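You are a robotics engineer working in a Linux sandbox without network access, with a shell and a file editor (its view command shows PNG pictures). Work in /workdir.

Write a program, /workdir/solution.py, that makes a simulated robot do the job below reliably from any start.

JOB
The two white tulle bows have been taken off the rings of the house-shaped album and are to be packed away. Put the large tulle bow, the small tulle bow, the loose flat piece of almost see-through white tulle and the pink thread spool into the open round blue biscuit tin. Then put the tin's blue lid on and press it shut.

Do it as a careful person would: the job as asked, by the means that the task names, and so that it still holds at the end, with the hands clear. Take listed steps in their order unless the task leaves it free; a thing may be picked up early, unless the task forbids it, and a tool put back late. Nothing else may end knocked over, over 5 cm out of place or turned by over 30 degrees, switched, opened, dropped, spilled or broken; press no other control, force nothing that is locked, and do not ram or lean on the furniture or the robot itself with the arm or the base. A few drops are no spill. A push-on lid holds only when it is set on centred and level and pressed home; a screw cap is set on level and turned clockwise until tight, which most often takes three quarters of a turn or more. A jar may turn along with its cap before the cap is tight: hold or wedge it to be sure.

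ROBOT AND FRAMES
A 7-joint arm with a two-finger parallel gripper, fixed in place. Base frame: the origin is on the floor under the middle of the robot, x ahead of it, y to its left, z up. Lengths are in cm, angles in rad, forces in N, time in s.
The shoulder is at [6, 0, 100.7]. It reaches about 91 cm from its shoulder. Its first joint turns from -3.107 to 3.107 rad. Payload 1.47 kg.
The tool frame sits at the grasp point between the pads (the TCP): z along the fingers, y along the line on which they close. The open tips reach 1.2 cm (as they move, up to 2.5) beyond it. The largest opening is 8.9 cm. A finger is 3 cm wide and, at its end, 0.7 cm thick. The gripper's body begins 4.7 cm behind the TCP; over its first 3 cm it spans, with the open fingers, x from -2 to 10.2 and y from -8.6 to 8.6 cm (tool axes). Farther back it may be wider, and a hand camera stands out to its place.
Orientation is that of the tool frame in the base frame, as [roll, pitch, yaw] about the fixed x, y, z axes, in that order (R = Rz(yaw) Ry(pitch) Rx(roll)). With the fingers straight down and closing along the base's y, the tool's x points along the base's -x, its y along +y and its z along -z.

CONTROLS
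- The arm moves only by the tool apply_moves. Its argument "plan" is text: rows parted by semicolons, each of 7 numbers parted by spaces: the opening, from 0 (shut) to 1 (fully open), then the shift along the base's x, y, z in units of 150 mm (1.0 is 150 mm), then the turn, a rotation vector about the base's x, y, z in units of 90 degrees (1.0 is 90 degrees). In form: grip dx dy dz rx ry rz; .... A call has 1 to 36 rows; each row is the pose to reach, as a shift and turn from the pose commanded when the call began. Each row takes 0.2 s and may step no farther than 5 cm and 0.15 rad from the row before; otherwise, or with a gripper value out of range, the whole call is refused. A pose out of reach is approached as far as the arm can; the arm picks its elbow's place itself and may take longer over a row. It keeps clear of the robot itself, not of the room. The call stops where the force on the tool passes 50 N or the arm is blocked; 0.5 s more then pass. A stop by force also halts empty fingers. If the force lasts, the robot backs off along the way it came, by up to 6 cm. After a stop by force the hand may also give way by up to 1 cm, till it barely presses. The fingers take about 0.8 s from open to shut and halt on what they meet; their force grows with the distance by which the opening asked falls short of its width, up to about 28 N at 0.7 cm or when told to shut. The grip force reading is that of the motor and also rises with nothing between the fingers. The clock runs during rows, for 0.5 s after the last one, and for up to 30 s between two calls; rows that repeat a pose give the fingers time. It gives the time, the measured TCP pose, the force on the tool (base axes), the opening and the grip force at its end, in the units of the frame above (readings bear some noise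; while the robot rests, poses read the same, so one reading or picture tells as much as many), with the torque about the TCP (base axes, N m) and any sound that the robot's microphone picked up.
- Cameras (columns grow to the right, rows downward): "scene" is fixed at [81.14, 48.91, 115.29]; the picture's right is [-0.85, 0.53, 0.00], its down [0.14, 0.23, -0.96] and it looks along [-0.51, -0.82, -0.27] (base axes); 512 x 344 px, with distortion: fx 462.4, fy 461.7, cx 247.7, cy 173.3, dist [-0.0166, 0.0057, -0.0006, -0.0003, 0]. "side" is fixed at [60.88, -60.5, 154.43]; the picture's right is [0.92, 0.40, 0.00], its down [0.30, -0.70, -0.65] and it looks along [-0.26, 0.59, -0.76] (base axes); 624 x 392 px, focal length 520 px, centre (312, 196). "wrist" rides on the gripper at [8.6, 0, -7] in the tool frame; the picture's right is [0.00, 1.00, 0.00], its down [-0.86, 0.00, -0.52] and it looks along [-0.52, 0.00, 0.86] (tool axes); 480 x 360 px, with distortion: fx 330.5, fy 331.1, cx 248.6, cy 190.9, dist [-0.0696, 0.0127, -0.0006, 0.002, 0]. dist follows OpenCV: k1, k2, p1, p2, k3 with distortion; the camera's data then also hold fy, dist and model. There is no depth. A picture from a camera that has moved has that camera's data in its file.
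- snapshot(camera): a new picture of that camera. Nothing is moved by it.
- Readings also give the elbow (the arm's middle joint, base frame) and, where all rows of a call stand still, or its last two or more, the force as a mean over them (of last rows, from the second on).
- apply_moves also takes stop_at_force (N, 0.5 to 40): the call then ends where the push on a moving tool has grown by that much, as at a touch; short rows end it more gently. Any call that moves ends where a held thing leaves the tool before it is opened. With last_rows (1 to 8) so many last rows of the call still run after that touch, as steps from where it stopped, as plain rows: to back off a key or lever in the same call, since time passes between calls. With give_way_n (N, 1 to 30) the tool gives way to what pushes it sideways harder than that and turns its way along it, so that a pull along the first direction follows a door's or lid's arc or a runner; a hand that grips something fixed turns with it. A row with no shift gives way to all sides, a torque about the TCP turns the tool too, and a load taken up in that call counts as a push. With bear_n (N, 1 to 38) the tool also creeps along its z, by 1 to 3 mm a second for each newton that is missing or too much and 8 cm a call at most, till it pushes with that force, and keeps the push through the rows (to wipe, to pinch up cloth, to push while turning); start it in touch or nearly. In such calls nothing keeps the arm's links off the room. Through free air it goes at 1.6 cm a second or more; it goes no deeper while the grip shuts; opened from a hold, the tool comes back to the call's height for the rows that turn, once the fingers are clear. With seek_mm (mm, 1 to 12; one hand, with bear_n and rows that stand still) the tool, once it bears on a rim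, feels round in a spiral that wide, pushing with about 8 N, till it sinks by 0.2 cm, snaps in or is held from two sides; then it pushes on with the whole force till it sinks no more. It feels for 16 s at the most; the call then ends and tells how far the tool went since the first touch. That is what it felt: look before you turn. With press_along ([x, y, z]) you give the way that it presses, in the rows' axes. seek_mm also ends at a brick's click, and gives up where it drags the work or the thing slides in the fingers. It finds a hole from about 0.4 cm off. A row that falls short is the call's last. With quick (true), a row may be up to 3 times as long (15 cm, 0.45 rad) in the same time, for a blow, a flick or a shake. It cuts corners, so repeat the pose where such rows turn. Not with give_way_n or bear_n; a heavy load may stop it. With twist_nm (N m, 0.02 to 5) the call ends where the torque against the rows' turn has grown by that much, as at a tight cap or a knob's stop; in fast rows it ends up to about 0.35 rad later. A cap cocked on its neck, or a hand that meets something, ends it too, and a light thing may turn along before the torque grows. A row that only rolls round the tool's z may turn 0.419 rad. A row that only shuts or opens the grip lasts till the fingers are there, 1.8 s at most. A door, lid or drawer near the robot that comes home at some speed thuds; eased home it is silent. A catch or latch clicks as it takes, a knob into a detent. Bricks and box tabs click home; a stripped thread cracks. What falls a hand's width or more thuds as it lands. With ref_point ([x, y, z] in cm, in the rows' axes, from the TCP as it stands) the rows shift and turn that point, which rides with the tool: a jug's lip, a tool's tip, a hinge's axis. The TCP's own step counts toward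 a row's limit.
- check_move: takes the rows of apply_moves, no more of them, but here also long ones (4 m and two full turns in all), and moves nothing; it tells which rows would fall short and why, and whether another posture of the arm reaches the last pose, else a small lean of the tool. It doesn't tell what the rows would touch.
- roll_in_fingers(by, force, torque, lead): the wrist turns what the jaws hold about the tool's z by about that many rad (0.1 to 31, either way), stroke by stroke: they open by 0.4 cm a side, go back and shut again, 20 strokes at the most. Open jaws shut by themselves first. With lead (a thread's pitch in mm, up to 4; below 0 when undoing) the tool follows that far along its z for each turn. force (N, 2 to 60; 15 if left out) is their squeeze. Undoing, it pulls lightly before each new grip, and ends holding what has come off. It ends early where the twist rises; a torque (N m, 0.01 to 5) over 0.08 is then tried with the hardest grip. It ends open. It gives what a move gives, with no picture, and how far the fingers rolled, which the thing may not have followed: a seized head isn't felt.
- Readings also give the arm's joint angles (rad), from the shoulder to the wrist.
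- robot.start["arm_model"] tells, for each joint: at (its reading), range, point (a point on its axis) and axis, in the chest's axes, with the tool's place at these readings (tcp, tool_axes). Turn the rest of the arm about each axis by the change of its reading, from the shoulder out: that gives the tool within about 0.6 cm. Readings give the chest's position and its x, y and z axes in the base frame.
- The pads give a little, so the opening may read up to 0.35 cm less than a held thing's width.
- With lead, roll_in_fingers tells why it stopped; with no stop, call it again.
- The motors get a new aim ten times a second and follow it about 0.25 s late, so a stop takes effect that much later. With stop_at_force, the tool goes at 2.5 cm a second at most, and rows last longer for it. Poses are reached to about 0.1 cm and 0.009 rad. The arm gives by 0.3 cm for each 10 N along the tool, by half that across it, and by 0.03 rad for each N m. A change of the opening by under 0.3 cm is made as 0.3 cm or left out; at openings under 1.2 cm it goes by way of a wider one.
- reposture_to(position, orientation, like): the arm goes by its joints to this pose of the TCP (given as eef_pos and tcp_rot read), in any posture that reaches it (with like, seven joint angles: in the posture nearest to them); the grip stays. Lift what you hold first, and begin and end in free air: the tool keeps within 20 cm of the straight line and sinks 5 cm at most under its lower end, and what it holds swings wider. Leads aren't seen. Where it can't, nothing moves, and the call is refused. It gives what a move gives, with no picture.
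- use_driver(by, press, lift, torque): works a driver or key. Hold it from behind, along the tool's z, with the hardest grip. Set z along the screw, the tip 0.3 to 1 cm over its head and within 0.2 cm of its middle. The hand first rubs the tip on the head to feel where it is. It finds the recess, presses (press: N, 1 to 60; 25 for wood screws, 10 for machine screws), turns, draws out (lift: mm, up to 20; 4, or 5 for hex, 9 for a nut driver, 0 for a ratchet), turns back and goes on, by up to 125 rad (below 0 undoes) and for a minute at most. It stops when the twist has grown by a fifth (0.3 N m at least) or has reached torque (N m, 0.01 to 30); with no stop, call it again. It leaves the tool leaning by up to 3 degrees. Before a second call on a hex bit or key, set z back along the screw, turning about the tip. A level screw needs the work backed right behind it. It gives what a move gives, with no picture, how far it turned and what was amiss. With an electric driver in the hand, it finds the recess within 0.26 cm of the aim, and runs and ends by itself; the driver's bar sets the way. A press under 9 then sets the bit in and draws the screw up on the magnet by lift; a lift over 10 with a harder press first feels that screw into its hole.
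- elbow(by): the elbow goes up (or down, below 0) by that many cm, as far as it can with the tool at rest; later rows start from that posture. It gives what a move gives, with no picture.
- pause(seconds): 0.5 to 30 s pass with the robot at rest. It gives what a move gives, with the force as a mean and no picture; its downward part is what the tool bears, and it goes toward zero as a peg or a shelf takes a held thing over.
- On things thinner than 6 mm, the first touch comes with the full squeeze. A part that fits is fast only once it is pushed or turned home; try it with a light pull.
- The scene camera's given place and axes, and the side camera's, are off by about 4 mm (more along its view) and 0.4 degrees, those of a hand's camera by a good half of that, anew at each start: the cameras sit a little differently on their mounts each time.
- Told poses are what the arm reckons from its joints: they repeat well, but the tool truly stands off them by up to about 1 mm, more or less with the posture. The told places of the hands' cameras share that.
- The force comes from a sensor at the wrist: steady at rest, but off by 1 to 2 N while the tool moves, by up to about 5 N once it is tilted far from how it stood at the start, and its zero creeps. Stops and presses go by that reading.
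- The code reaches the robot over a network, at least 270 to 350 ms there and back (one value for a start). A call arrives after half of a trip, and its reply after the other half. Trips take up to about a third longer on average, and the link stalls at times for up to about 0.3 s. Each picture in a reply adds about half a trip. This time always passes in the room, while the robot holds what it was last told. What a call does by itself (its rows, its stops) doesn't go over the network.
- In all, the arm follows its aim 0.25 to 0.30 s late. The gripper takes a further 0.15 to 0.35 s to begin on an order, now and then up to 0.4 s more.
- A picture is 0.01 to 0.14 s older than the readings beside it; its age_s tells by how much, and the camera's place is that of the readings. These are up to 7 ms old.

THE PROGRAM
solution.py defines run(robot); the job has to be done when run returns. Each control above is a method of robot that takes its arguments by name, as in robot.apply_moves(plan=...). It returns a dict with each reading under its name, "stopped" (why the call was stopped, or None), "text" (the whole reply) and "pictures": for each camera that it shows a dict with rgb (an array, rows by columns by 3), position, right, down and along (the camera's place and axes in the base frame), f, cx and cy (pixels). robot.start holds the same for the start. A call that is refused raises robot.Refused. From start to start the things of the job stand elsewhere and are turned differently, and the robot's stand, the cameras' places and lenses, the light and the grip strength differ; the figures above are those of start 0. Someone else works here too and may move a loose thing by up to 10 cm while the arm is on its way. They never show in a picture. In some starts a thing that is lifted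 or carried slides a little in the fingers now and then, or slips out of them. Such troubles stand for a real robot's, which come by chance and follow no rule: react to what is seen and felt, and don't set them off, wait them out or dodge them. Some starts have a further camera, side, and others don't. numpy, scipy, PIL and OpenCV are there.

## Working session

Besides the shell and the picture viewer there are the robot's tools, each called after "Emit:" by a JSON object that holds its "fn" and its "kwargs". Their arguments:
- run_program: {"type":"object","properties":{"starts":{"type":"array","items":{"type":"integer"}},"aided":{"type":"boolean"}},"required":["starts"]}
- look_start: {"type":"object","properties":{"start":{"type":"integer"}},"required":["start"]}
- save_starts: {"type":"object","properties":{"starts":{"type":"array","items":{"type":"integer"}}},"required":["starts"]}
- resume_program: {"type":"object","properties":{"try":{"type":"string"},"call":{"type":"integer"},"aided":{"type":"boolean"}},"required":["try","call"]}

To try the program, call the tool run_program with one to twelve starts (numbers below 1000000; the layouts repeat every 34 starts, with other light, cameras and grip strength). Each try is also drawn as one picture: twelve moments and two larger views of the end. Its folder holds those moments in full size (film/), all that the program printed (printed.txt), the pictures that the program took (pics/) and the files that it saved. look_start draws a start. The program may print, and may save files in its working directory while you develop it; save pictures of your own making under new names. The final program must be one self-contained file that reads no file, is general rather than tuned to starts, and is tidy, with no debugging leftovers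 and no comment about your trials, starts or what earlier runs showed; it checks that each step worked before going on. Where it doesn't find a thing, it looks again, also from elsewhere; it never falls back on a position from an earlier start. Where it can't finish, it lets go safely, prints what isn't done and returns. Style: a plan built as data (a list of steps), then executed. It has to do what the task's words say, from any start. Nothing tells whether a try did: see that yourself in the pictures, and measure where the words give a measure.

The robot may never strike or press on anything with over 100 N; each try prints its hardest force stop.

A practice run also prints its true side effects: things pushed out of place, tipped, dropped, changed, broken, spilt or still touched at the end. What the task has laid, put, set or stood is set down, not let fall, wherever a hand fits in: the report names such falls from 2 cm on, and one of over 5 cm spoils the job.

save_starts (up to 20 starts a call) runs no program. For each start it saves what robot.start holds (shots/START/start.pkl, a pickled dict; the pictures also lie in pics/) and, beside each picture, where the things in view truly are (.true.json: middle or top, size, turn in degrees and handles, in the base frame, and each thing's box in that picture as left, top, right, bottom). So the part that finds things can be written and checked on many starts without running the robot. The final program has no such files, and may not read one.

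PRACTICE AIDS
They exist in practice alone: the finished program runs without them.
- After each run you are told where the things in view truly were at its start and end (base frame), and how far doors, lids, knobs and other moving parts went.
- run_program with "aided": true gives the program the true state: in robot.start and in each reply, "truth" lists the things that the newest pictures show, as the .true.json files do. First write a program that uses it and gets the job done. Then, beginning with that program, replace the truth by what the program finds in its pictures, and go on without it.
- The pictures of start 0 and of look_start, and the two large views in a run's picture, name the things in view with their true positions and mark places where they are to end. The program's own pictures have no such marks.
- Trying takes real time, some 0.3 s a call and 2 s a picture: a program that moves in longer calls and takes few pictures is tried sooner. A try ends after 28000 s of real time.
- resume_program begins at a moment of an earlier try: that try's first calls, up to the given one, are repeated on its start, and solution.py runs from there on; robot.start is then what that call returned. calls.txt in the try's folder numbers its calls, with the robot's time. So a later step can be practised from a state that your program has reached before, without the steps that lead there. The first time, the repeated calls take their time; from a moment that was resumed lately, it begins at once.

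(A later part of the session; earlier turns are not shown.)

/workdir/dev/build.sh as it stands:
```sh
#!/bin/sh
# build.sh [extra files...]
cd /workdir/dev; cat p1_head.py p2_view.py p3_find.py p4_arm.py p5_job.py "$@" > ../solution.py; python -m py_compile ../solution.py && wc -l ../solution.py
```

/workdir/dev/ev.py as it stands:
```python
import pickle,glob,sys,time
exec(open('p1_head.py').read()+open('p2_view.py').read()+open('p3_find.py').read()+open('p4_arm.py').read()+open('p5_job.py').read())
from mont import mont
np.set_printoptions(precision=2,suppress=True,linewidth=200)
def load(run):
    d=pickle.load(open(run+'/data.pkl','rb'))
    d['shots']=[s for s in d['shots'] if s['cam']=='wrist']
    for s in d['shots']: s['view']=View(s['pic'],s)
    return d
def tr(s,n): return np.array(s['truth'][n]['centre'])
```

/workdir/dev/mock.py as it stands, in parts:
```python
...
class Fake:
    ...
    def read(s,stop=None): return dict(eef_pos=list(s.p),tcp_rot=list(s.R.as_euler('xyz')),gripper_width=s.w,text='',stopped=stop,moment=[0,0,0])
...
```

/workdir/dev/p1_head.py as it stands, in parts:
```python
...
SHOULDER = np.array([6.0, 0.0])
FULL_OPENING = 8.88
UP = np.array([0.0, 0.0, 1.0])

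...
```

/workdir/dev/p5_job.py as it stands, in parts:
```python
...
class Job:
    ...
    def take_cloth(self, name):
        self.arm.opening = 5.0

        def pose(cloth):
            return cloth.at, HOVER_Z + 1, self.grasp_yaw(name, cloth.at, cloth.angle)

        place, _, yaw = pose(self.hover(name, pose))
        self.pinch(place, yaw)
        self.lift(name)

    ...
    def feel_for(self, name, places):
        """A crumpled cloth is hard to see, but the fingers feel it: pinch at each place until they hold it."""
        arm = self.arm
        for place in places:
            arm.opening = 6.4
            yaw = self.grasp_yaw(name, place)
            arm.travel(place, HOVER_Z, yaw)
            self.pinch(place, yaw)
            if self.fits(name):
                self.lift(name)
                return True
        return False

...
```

```bash
cd /workdir/dev && cat p3_find.py
```

```text
# ---------------------------------------------------------------- finding the things

def outline_edges(view, thing, span, hidden):
    """Look for the colour edge near a round thing's outline, up to span cm to either side.

    Gives the indices of the outline points in sight, their outward normals in the picture,
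    the edge pixels, and which of these are strong enough to trust.
    """
    points = thing.outline(count=96)
    pixels = view.project(points)
    index = cv2.convexHull(pixels.astype(np.float32), returnPoints=False).ravel()
    ring = index - index % 96
    along = pixels[ring + (index + 1) % 96] - pixels[ring + (index - 1) % 96]
    normal = along[:, ::-1] * [1, -1] / np.linalg.norm(along, axis=1, keepdims=True)
    normal *= np.sign(((pixels[index] - pixels.mean(0)) * normal).sum(1))[:, None]
    width = max(4.0, span * view.focal[0] / np.linalg.norm(thing.at - view.position))
    offsets = np.arange(-width, width + 0.25, 0.5)
    lines = pixels[index, None] + offsets[:, None] * normal[:, None]
    clear = sample(view.without(*hidden), lines) > 0.99
    paint = sample(cv2.GaussianBlur(view.rgb[..., 2] - view.rgb[..., 0], (0, 0), 0.8), lines)
    fall = -np.gradient(paint, 0.5, axis=1) * cv2.erode(clear.astype(np.uint8), np.ones((1, 5), np.uint8))
    best = np.clip(fall.argmax(1), 1, len(offsets) - 2)
    before, peak, after = (fall[np.arange(len(best)), best + step] for step in (-1, 0, 1))
    shift = offsets[best] + 0.5 * np.clip(0.5 * (after - before) / np.maximum(2 * peak - before - after, 1e-6), -1, 1)
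    seen = clear[:, len(offsets) // 2 - 4:len(offsets) // 2 + 5].all(1)
    edges = pixels[index] + shift[:, None] * normal
    return index[seen], normal[seen], edges[seen], peak[seen] > 4.0


def fit_round(views, thing, freedom, hidden=(), spans=(2.0, 1.2, 0.6, 0.3)):
    """Fit the tin's or the lid's outline: x and y (freedom 2), also z (3), also the tilt (5).

    Gives the fitted thing, the share of its outline in sight that lies on an edge,
    and the number of outline points that do.
    """
    def changed(change):
        change = np.pad(change, (0, 5 - freedom))
        tilt = Rotation.from_rotvec([change[3] / LID_RADIUS, change[4] / LID_RADIUS, 0.0])
        return Round(thing.profile, thing.at + change[:3], tilt.apply(thing.axis))

    def misses(change):
        points = changed(change).outline(count=96)
        return np.concatenate([((view.project(points[index]) - edges) * normal).sum(1)[strong]
                               for view, (index, normal, edges, strong) in zip(views, found)])

    for span in spans:
        found = [outline_edges(view, thing, span, hidden) for view in views]
        if sum(strong.sum() for *_, strong in found) < 12:
            return thing, 0.0, 0
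        result = least_squares(misses, np.zeros(freedom), loss="cauchy", f_scale=max(0.7, 3 * span), max_nfev=20)
        thing = changed(result.x)
    good = int((np.abs(result.fun) < 2.5).sum())
    return thing, good / sum(len(strong) for *_, strong in found), good


def blue_share(views, points, hidden=()):
    """The share of these points, as far as they are in sight, that looks blue."""
    blue = seen = 0.0
    for view in views:
        pixels = view.project(points)[None]
        clear = sample(view.without(*hidden), pixels)
        blue, seen = blue + (sample(view.blue, pixels) * clear).sum(), seen + clear.sum()
    return blue / max(seen, 1.0)


def ring_places(views, middle, half, z, radius, hidden):
    """Where a circle of this radius, at this height, is cooler in colour inside than outside."""
    plan = Plan(middle, half + radius, z)
    (cool,), known = plan.merge(views, lambda view: [np.clip(view.coolness, -0.8, 0.3)], hidden)
    known = cv2.erode(known.astype(np.uint8), plan.disc(1.5))
    slope = [cv2.Sobel(cv2.GaussianBlur(cool, (0, 0), 0.8), cv2.CV_32F, *order) * known for order in ((1, 0), (0, 1))]
    size = np.maximum(np.hypot(*slope), 0.4)
    steps = np.arange(-int(radius / plan.cell) - 3, int(radius / plan.cell) + 4) * plan.cell
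    grid = np.meshgrid(steps, steps)
    ring = np.exp(-((np.hypot(*grid) - radius) / 0.35) ** 2)
    votes = sum(cv2.filter2D(part / size, -1, -ring * axis / radius / ring.sum(), borderType=cv2.BORDER_CONSTANT)
                for part, axis in zip(slope, grid))
    return [plan.place(*peak) for peak in plan.peaks(votes, 0.1)]


def find_tins(views, middle, half, hidden=()):
    """The tin has a clean outline and is not blue in its mouth. The best come first, here and below."""
    ranked = []
    for place in ring_places(views, middle, half, RIM_Z, TIN_RADIUS, hidden):
        tin, share, good = fit_round(views, Round(TIN_PROFILE, place - TIN_HEIGHT * UP), 3, hidden)
        wall = max(blue_share([view], circle(tin.at + height * UP, UP, TIN_RADIUS - 0.03), hidden)
                   for view in views for height in (1.0, 2.5, 4.0, TIN_HEIGHT))
        mouth = blue_share(views, circle(tin.at + TIN_HEIGHT * UP, UP, 3.5), hidden)
        if share > (0.45 if wall > 0.08 else 0.85) and good * share > 20 and mouth < 0.4 and abs(tin.at[2] - TABLE_Z) < 1.3:
            ranked.append((good * share, tin))
    return [tin for _, tin in sorted(ranked, key=lambda pair: -pair[0])]


def find_lids(views, middle, half, hidden=()):
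    """The lid is a blue disc. It may lie on the table, lean on something or lie on the tin."""
    ranked = []
    for foot in (TABLE_Z, TABLE_Z + 2.2, RIM_Z - 0.5):
        for place in ring_places(views, middle, half, foot + 1.0, LID_RADIUS, hidden):
            if blue_share(views, circle(place + 0.8 * UP, UP, 4.5), hidden) > 0.7:
                lid, share, good = fit_round(views, Round(LID_PROFILE, place - UP), 5, hidden)
                if share > 0.6 and good > 30 and TABLE_Z - 1 < lid.at[2] < RIM_Z + 2 and lid.tilt < 0.5:
                    ranked.append((good * share, lid))
        if ranked:
            break
    return [lid for _, lid in sorted(ranked, key=lambda pair: -pair[0])]


def spool_match(views, middle, axis):
    """How well the pink in the pictures agrees with the thread of a spool placed like this (0 to 1)."""
    both = either = 0.0
    for view in views:
        corner = np.round(view.project(middle)).astype(int)
        half = int(4.5 * view.focal[0] / np.linalg.norm(middle - view.position))
        low = np.maximum(corner - half, 0)
        window = np.s_[low[1]:max(corner[1] + half, 0), low[0]:max(corner[0] + half, 0)]
        pink = view.pink[window]
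        if pink.size == 0:
            continue
        drawn = np.zeros_like(pink)
        toward = axis * (1 if (view.position - middle) @ axis > 0 else -1)
        for radius, ends, value in ((THREAD_RADIUS, (-THREAD_LENGTH, THREAD_LENGTH), 1),
                                    (SPOOL_RADIUS, (THREAD_LENGTH, SPOOL_HEIGHT), 0)):
            body = np.vstack([circle(middle + toward * end / 2, axis, radius, 16) for end in ends])
            hull = cv2.convexHull(np.round((view.project(body) - low) * 8).astype(np.int32))
            cv2.fillConvexPoly(drawn, hull, value, shift=3)
        drawn &= view.free[window] > 0
        both, either = both + (drawn & pink).sum(), either + (drawn | pink).sum()
    return both / max(either, 1.0)


def fit_spool(views, place, upright):
    """Move a standing or lying spool about until it matches the pictures best."""
    z = TABLE_Z + (SPOOL_HEIGHT / 2 if upright else SPOOL_RADIUS)

    def match(state):
        return spool_match(views, np.array([*state[:2], z]), UP if upright else np.array([*heading(state[2]), 0.0]))

    state = max((np.array([*place[:2], angle]) for angle in ([0.0] if upright else np.arange(0, np.pi, 0.4))), key=match)
    score = match(state)
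    moves = np.diag([1.0, 1.0, 0.5])[:2 if upright else 3]
    for step in (0.8, 0.8, 0.4, 0.4, 0.2, 0.2, 0.1):
        for move in (*moves, *-moves):
            trial = match(state + step * move)
            if trial > score:
                state, score = state + step * move, trial
    return Loose(np.array([*state[:2], z]), state[2], SPOOL_HEIGHT, score, upright)


def find_spools(views, middle, half, hidden=()):
    """The spool is a small patch of strong pink with the shape of its thread."""
    places = []
    for view in views:
        pink = cv2.morphologyEx(view.pink & (view.without(*hidden) > 0), cv2.MORPH_OPEN, None)
        count, _, stats, centres = cv2.connectedComponentsWithStats(pink)
        for blob in range(1, count):
            place = view.on_plane(centres[blob], TABLE_Z + SPOOL_HEIGHT / 2)
            area = stats[blob, cv2.CC_STAT_AREA] * (np.linalg.norm(place - view.position) / view.focal[0]) ** 2
            if 0.8 < area < 15 and gap(place, middle) < 1.2 * half and within_reach(place):
                places.append(place)
    spools = []
    while places:
        group = max(([p for p in places if gap(p, seed) < 3.0] for seed in places), key=len)
        places = [p for p in places if not any(p is member for member in group)]
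        spools.append(max((fit_spool(views, np.mean(group, 0), upright) for upright in (True, False)),
                          key=lambda spool: spool.score))
    return sorted((spool for spool in spools if spool.score > 0.35), key=lambda spool: -spool.score)


def white_patches(plan, whiteness, known):
    """Patches that are whiter than the wood near them: their cells, and the cells of a band round them."""
    wood = cv2.erode(np.where(known, plan.blur(whiteness, known, 0.3), np.float32(9)), plan.disc(7.5))
    wood = cv2.dilate(np.where(known, wood, np.float32(-9)), plan.disc(7.5))
    whitest = cv2.dilate(cv2.medianBlur(np.where(known, whiteness, np.float32(-9)), 5), plan.disc(5.0))
    mask = known & (whiteness - wood > np.maximum(0.015, 0.42 * (whitest - wood)))
    mask = cv2.morphologyEx(mask.astype(np.uint8), cv2.MORPH_CLOSE, plan.disc(1.5))
    count, labels, stats, _ = cv2.connectedComponentsWithStats(cv2.morphologyEx(mask, cv2.MORPH_OPEN, plan.disc(1.5)))
    for blob in range(1, count):
        if 16 < stats[blob, cv2.CC_STAT_AREA] * plan.cell ** 2 < 44:
            inside = (labels == blob).astype(np.uint8)
            around = cv2.dilate(inside, plan.disc(4.0)) > cv2.dilate(inside, plan.disc(1.0))
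            if known[around].mean() > 0.55:
                yield inside > 0, around & known


def find_bows(views, middle, half, hidden=()):
    """Bows are narrow white patches on evenly lit wood. Glare cuts off the red, so blue over green is tried too."""
    plan = Plan(middle, half + 8, TABLE_Z + BOW_MIDDLE)
    (cool, bright, red), known = plan.merge(views, lambda view: [view.coolness, view.brightness, view.redness], hidden)
    bows = []
    for whiteness in (cv2.medianBlur(cool, 3), cv2.medianBlur(2.0 * (cool + red), 3)):
        for inside, around in white_patches(plan, whiteness, known):
            contrast = np.median(whiteness[inside]) - np.percentile(whiteness[around], 70)
            shade = min(np.percentile(bright[inside], 15), np.percentile(bright[around], 20)) - np.median(bright[around])
            cells = np.argwhere(inside)[:, ::-1].astype(float)
            axes = np.linalg.eigh(np.cov(cells.T))[1]
            spread = (cells - cells.mean(0)) @ axes
            width, length = np.ptp(spread, axis=0) * plan.cell
            centre = cells.mean(0) + axes[:, 1] * (spread[:, 1].min() + spread[:, 1].max()) / 2
            white = contrast > 0.045 and -0.4 < np.median(cool[inside]) < 0.2
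            if white and shade > -0.45 and 3.0 < width < 6.4 and 5.5 < length < 12.5:
                area = len(cells) * plan.cell ** 2
                bows.append(Loose(plan.place(*centre), np.arctan2(axes[1, 1], axes[0, 1]), length, contrast * area))
    bows.sort(key=lambda bow: -bow.score)
    return [bow for rank, bow in enumerate(bows) if all(gap(bow.at, better.at) > 3.0 for better in bows[:rank])]


def rectangle_scores(plan, layer, known, size):
    """For each cell, how well the layer steps down across all edges of a rectangle there, and at which turn."""
    weight = known.astype(np.float32)
    grid = np.dstack(np.meshgrid(*[np.arange(-15, 16) * plan.cell] * 2))
    best, turned = np.full(layer.shape, -1.0, np.float32), np.zeros(layer.shape)
    for angle in np.arange(0, np.pi, np.pi / 24):
        steps = []
        for outward, depth, length in ((heading(angle), *size), (heading(angle + np.pi / 2), *size[::-1])):
            band = (np.abs(grid @ outward) < 0.45) & (np.abs(grid @ [-outward[1], outward[0]]) < 0.4 * length)
            band = band.astype(np.float32) / band.sum()
            cover = cv2.filter2D(weight, -1, band, borderType=cv2.BORDER_CONSTANT)
            mean = cv2.filter2D(layer * weight, -1, band, borderType=cv2.BORDER_CONSTANT) / np.maximum(cover, 0.01)
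            mean[cover < 0.3] = np.nan
            for side in (-1, 1):
                inner, outer = (cv2.warpAffine(mean, np.c_[np.eye(2), -side * outward * offset / plan.cell],
                                               layer.shape[::-1], flags=cv2.INTER_NEAREST, borderValue=np.nan)
                                for offset in (depth / 2 - 0.75, depth / 2 + 0.75))
                steps.append(inner - outer)
        steps = np.sort(steps, axis=0)
        score = np.where(np.isnan(steps[3]), 0.8, 1.0) * (0.5 * steps[0] + 0.5 * steps[1])
        score[np.isnan(steps[2]) | (steps[0] < 0.01) | (steps[1] > 0.2)] = -1.0
        turned[score > best] = angle
        best = np.maximum(best, score)
    return best, turned


def crispness(view, tulle, hidden):
    """How sharply the colour steps at the weakest edges of this rectangle: shadows and the wood's grain fall short."""
    layer, free = cv2.GaussianBlur(view.coolness, (0, 0), 0.7), view.without(*hidden)
    slope, offset, along = np.meshgrid(np.linspace(-0.2, 0.2, 11), np.linspace(-1.5, 1.5, 25), np.linspace(-0.4, 0.4, 40),
                                       indexing="ij")
    steps = []
    for side in range(4):
        depth, length = TULLE_SIZE[::-1] if side % 2 else TULLE_SIZE
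        turn = Rotation.from_euler("z", tulle.angle + side * np.pi / 2)
        lines = np.stack([depth / 2 + offset + slope * along * length, along * length, 0 * along], -1)
        pixels = view.project(turn.apply(lines.reshape(-1, 3)) + tulle.at).reshape(-1, 40, 2)
        cool = np.ma.array(sample(layer, pixels), mask=sample(free, pixels) < 0.99).reshape(slope.shape)
        step = cool[:, :-4] - cool[:, 4:]
        seen = step.count(2) > 15
        if seen.any():
            steps.append(np.ma.median(step, axis=2)[seen].max())
    return np.average(sorted(steps)[:2], weights=[1, 2]) if len(steps) > 2 else 0.0


def find_tulles(views, middle, half, hidden=()):
    """The tulle is a rectangle, a little cooler in colour than the wood, through which the wood's grain shows."""
    plan = Plan(middle, half + 9, TABLE_Z + 0.2, 0.33)
    (cool, bright, red), known = plan.merge(views, lambda view: [view.coolness, view.brightness, view.redness], hidden)
    cool = cool - plan.blur(cool, known, 4.0)
    grain = np.abs(plan.blur(bright, known, 0.2) - plan.blur(bright, known, 0.5))
    marks = bright - plan.blur(bright, known, 1.5)
    scores, turned = rectangle_scores(plan, cool, known, TULLE_SIZE)
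    tulles = []
    for column, row in plan.peaks(scores, 0.035, count=200):
        tulle = Loose(plan.place(column, row), turned[row, column], TULLE_SIZE[0])
        offset = (plan.points - tulle.at)[..., :2]
        depth = np.minimum(*(extent / 2 - np.abs(offset @ heading(tulle.angle + turn))
                             for extent, turn in zip(TULLE_SIZE, (0, np.pi / 2))))
        near = known & (depth > -2.0)
        inside, around = near & (depth > 1.2), near & (depth < -0.5)
        if near.sum() < 0.7 * (depth > -2.0).sum():
            continue
        least, most = np.percentile(cool[inside], [15, 85]) - np.median(cool[around])
        shade = np.percentile(marks[near], 3)
        woody = min(np.percentile(red[inside], 30), np.percentile(red[around], 40)) > 0.05
        clear = np.median(grain[inside]) > 0.4 * np.median(grain[around])
        if woody and clear and 0.0 < least and most < 0.16 and shade > -0.25:
            tulles.append(tulle)
    return [tulle for tulle in tulles if any(crispness(view, tulle, hidden) > 0.045 for view in views)]


FINDERS = {TIN: find_tins, LID: find_lids, SPOOL: find_spools,
           LARGE_BOW: find_bows, SMALL_BOW: find_bows, TULLE: find_tulles}
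```

```bash
cd /workdir/dev && cp p5_job.py p5_job.bak3 && python - <<'E'
s=open('p5_job.py').read()
s=s.replace("arm.opening = 6.4\n","arm.opening = CLOTH_OPENING\n").replace("self.arm.opening = 5.0\n","self.arm.opening = CLOTH_OPENING\n")
open('p5_job.py','w').write(s)
h=open('p1_head.py').read()
h=h.replace("FULL_OPENING = 8.88\n","FULL_OPENING, CLOTH_OPENING = 8.88, 5.0\n")
open('p1_head.py','w').write(h)
E
./build.sh && cd /workdir && python - <<'E'
import ast,re
src=open('solution.py').read()
t=ast.parse(src)
names={}
for n in ast.walk(t):
    if isinstance(n,(ast.FunctionDef,ast.ClassDef)): names[n.name]=1
    if isinstance(n,ast.Name) and isinstance(n.ctx,ast.Store): names[n.id]=1
    if isinstance(n,ast.Attribute) and isinstance(n.ctx,ast.Store): names[n.attr]=1
    if isinstance(n,ast.arg): names[n.arg]=1
    if isinstance(n,ast.alias): names[n.asname or n.name]=1
print('used once:',[k for k in names if len(re.findall(r'\b'+re.escape(k)+r'\b',src))<2])
print('longest line',max(map(len,src.splitlines())))
for w in ('truth','open(','pickle','imwrite','start0','trial','harness','inject','print('):
    print(w,[i+1 for i,l in enumerate(src.splitlines()) if w in l])
E
cat dev/mock.py | head -50; cd dev && python mock.py 2>&1 | tail -15
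```

```text
1075 ../solution.py
used once: ['run']
longest line 129
truth []
open( []
pickle []
imwrite []
start0 []
trial [376, 377, 378]
harness []
inject []
print( [1059, 1065, 1073, 1075]
from ev import *
class Fake:
    class Refused(Exception): pass
    def __init__(s):
        s.p=np.array([40,10,100.]); s.R=tool_rotation(-1.2); s.w=8.88; s.start=s.read(); s.n=0; s.catch=0.0
        s.pic=dict(rgb=np.full((360,480,3),128,np.uint8),f=330,cx=240,cy=180)
    def read(s,stop=None): return dict(eef_pos=list(s.p),tcp_rot=list(s.R.as_euler('xyz')),gripper_width=s.w,text='',stopped=stop,moment=[0,0,0])
    def apply_moves(s,plan,**o):
        rows=np.array([r.split() for r in plan.split(';')],float); assert len(rows)<=36; s.n+=1
        d=np.diff(np.vstack([np.zeros(6),rows[:,1:]]),axis=0); assert np.linalg.norm(d[:,:3],axis=1).max()*15<=5 and np.linalg.norm(d[:,3:],axis=1).max()*np.pi/2<=.15
        s.p=s.p+rows[-1,1:4]*15; s.R=Rotation.from_rotvec(rows[-1,4:]*np.pi/2)*s.R; s.w=max(rows[-1,0]*8.88,s.catch)
        if s.p[2]<76+tip_reach(s.w): s.p[2]=76+tip_reach(s.w); print('  touch',s.p); return s.read('force on the tool changed')
        return s.read()
    def snapshot(s,camera):
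        M=s.R.as_matrix(); return dict(pictures=dict(wrist=dict(s.pic,position=s.p+M@[8.6,0,-7],right=M@[0,1,0],down=M@[-.86,0,-.52],along=M@[-.52,0,.86])))
    def reposture_to(s,position,orientation,like): s.p=np.array(position); s.R=Rotation.from_euler('xyz',orientation); return s.read()
for lost,catch in (([46,12,89.],0),([38,14.5,89.],0),([50,12,89.],0.2)):
    f=Fake(); f.catch=catch; j=Job(f); j.packing_yaw=-1.2
    j.known={TIN:Round(TIN_PROFILE,np.array([37.,14.6,76])),LID:Round(LID_PROFILE,np.array([40.,38,76])),SPOOL:Loose(np.array([25.,30,78]),0,4.3),LARGE_BOW:Loose(np.array([51.,12,77]),0,10),SMALL_BOW:Loose(np.array([56.,28,77]),0,7),TULLE:Loose(np.array([40.,0,76]),0,10.7)}
    j.look_round_tin=lambda:j.look_around(j.known[TIN].at)
    j.taken_from[LARGE_BOW]=np.array([56.,12,78]); j.lost_at[LARGE_BOW]=np.array(lost)
    print(lost,j.fell_into_tin(LARGE_BOW),j.held,f.n)
j.lost_at[SPOOL]=np.array([38,14.5,89.]); print(j.fell_into_tin(SPOOL))
  touch [54.24 12.   78.48]
[46, 12, 89.0] False None 22
  touch [46.94 13.47 78.27]
  touch [46.94 13.47 78.48]
  touch [51.24 12.66 78.27]
  touch [51.24 12.66 78.48]
  touch [56.   12.   78.27]
  touch [56.   12.   78.48]
  touch [46.94 13.47 78.27]
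  touch [46.94 13.47 78.48]
[38, 14.5, 89.0] True None 32
  touch [50.18 12.   78.27]
  touch [50.18 12.   78.49]
[50, 12, 89.0] False large tulle bow 11
False
```

```bash
cd /workdir/dev && sed -i 's/trial = match(state + step \* move)/moved = match(state + step * move)/; s/if trial > score:/if moved > score:/; s/state + step \* move, trial/state + step * move, moved/' p3_find.py && ./build.sh && cd .. && grep -n "CLOTH_OPENING\|trial\|truth\|moved" solution.py; tail -5 solution.py; md5sum solution.py; ls /workdir /workdir/* | head -80 | tail -5; ls -d /workdir/*/
```

```text
1075 ../solution.py
18:FULL_OPENING, CLOTH_OPENING = 8.88, 5.0
376:            moved = match(state + step * move)
377:            if moved > score:
378:                state, score = state + step * move, moved
779:        self.arm.opening = CLOTH_OPENING
865:            arm.opening = CLOTH_OPENING
    for number, step in enumerate(PLAN):
        if not carry_out(job, *step):
            print("Not done: " + "; ".join(aim for aim, *_ in PLAN[number:]) + ".")
            return
    print("Done: both bows, the tulle and the spool are in the tin, and its lid is pressed shut.")
f6b2798d9e4a73335a11965641fef54b  solution.py
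tu.py
tul.pkl
tul2.pkl
tul3.pkl
vis0.py
/workdir/__pycache__/
/workdir/dev/
/workdir/pics/
/workdir/runs/
/workdir/shots/
/workdir/start0/
```

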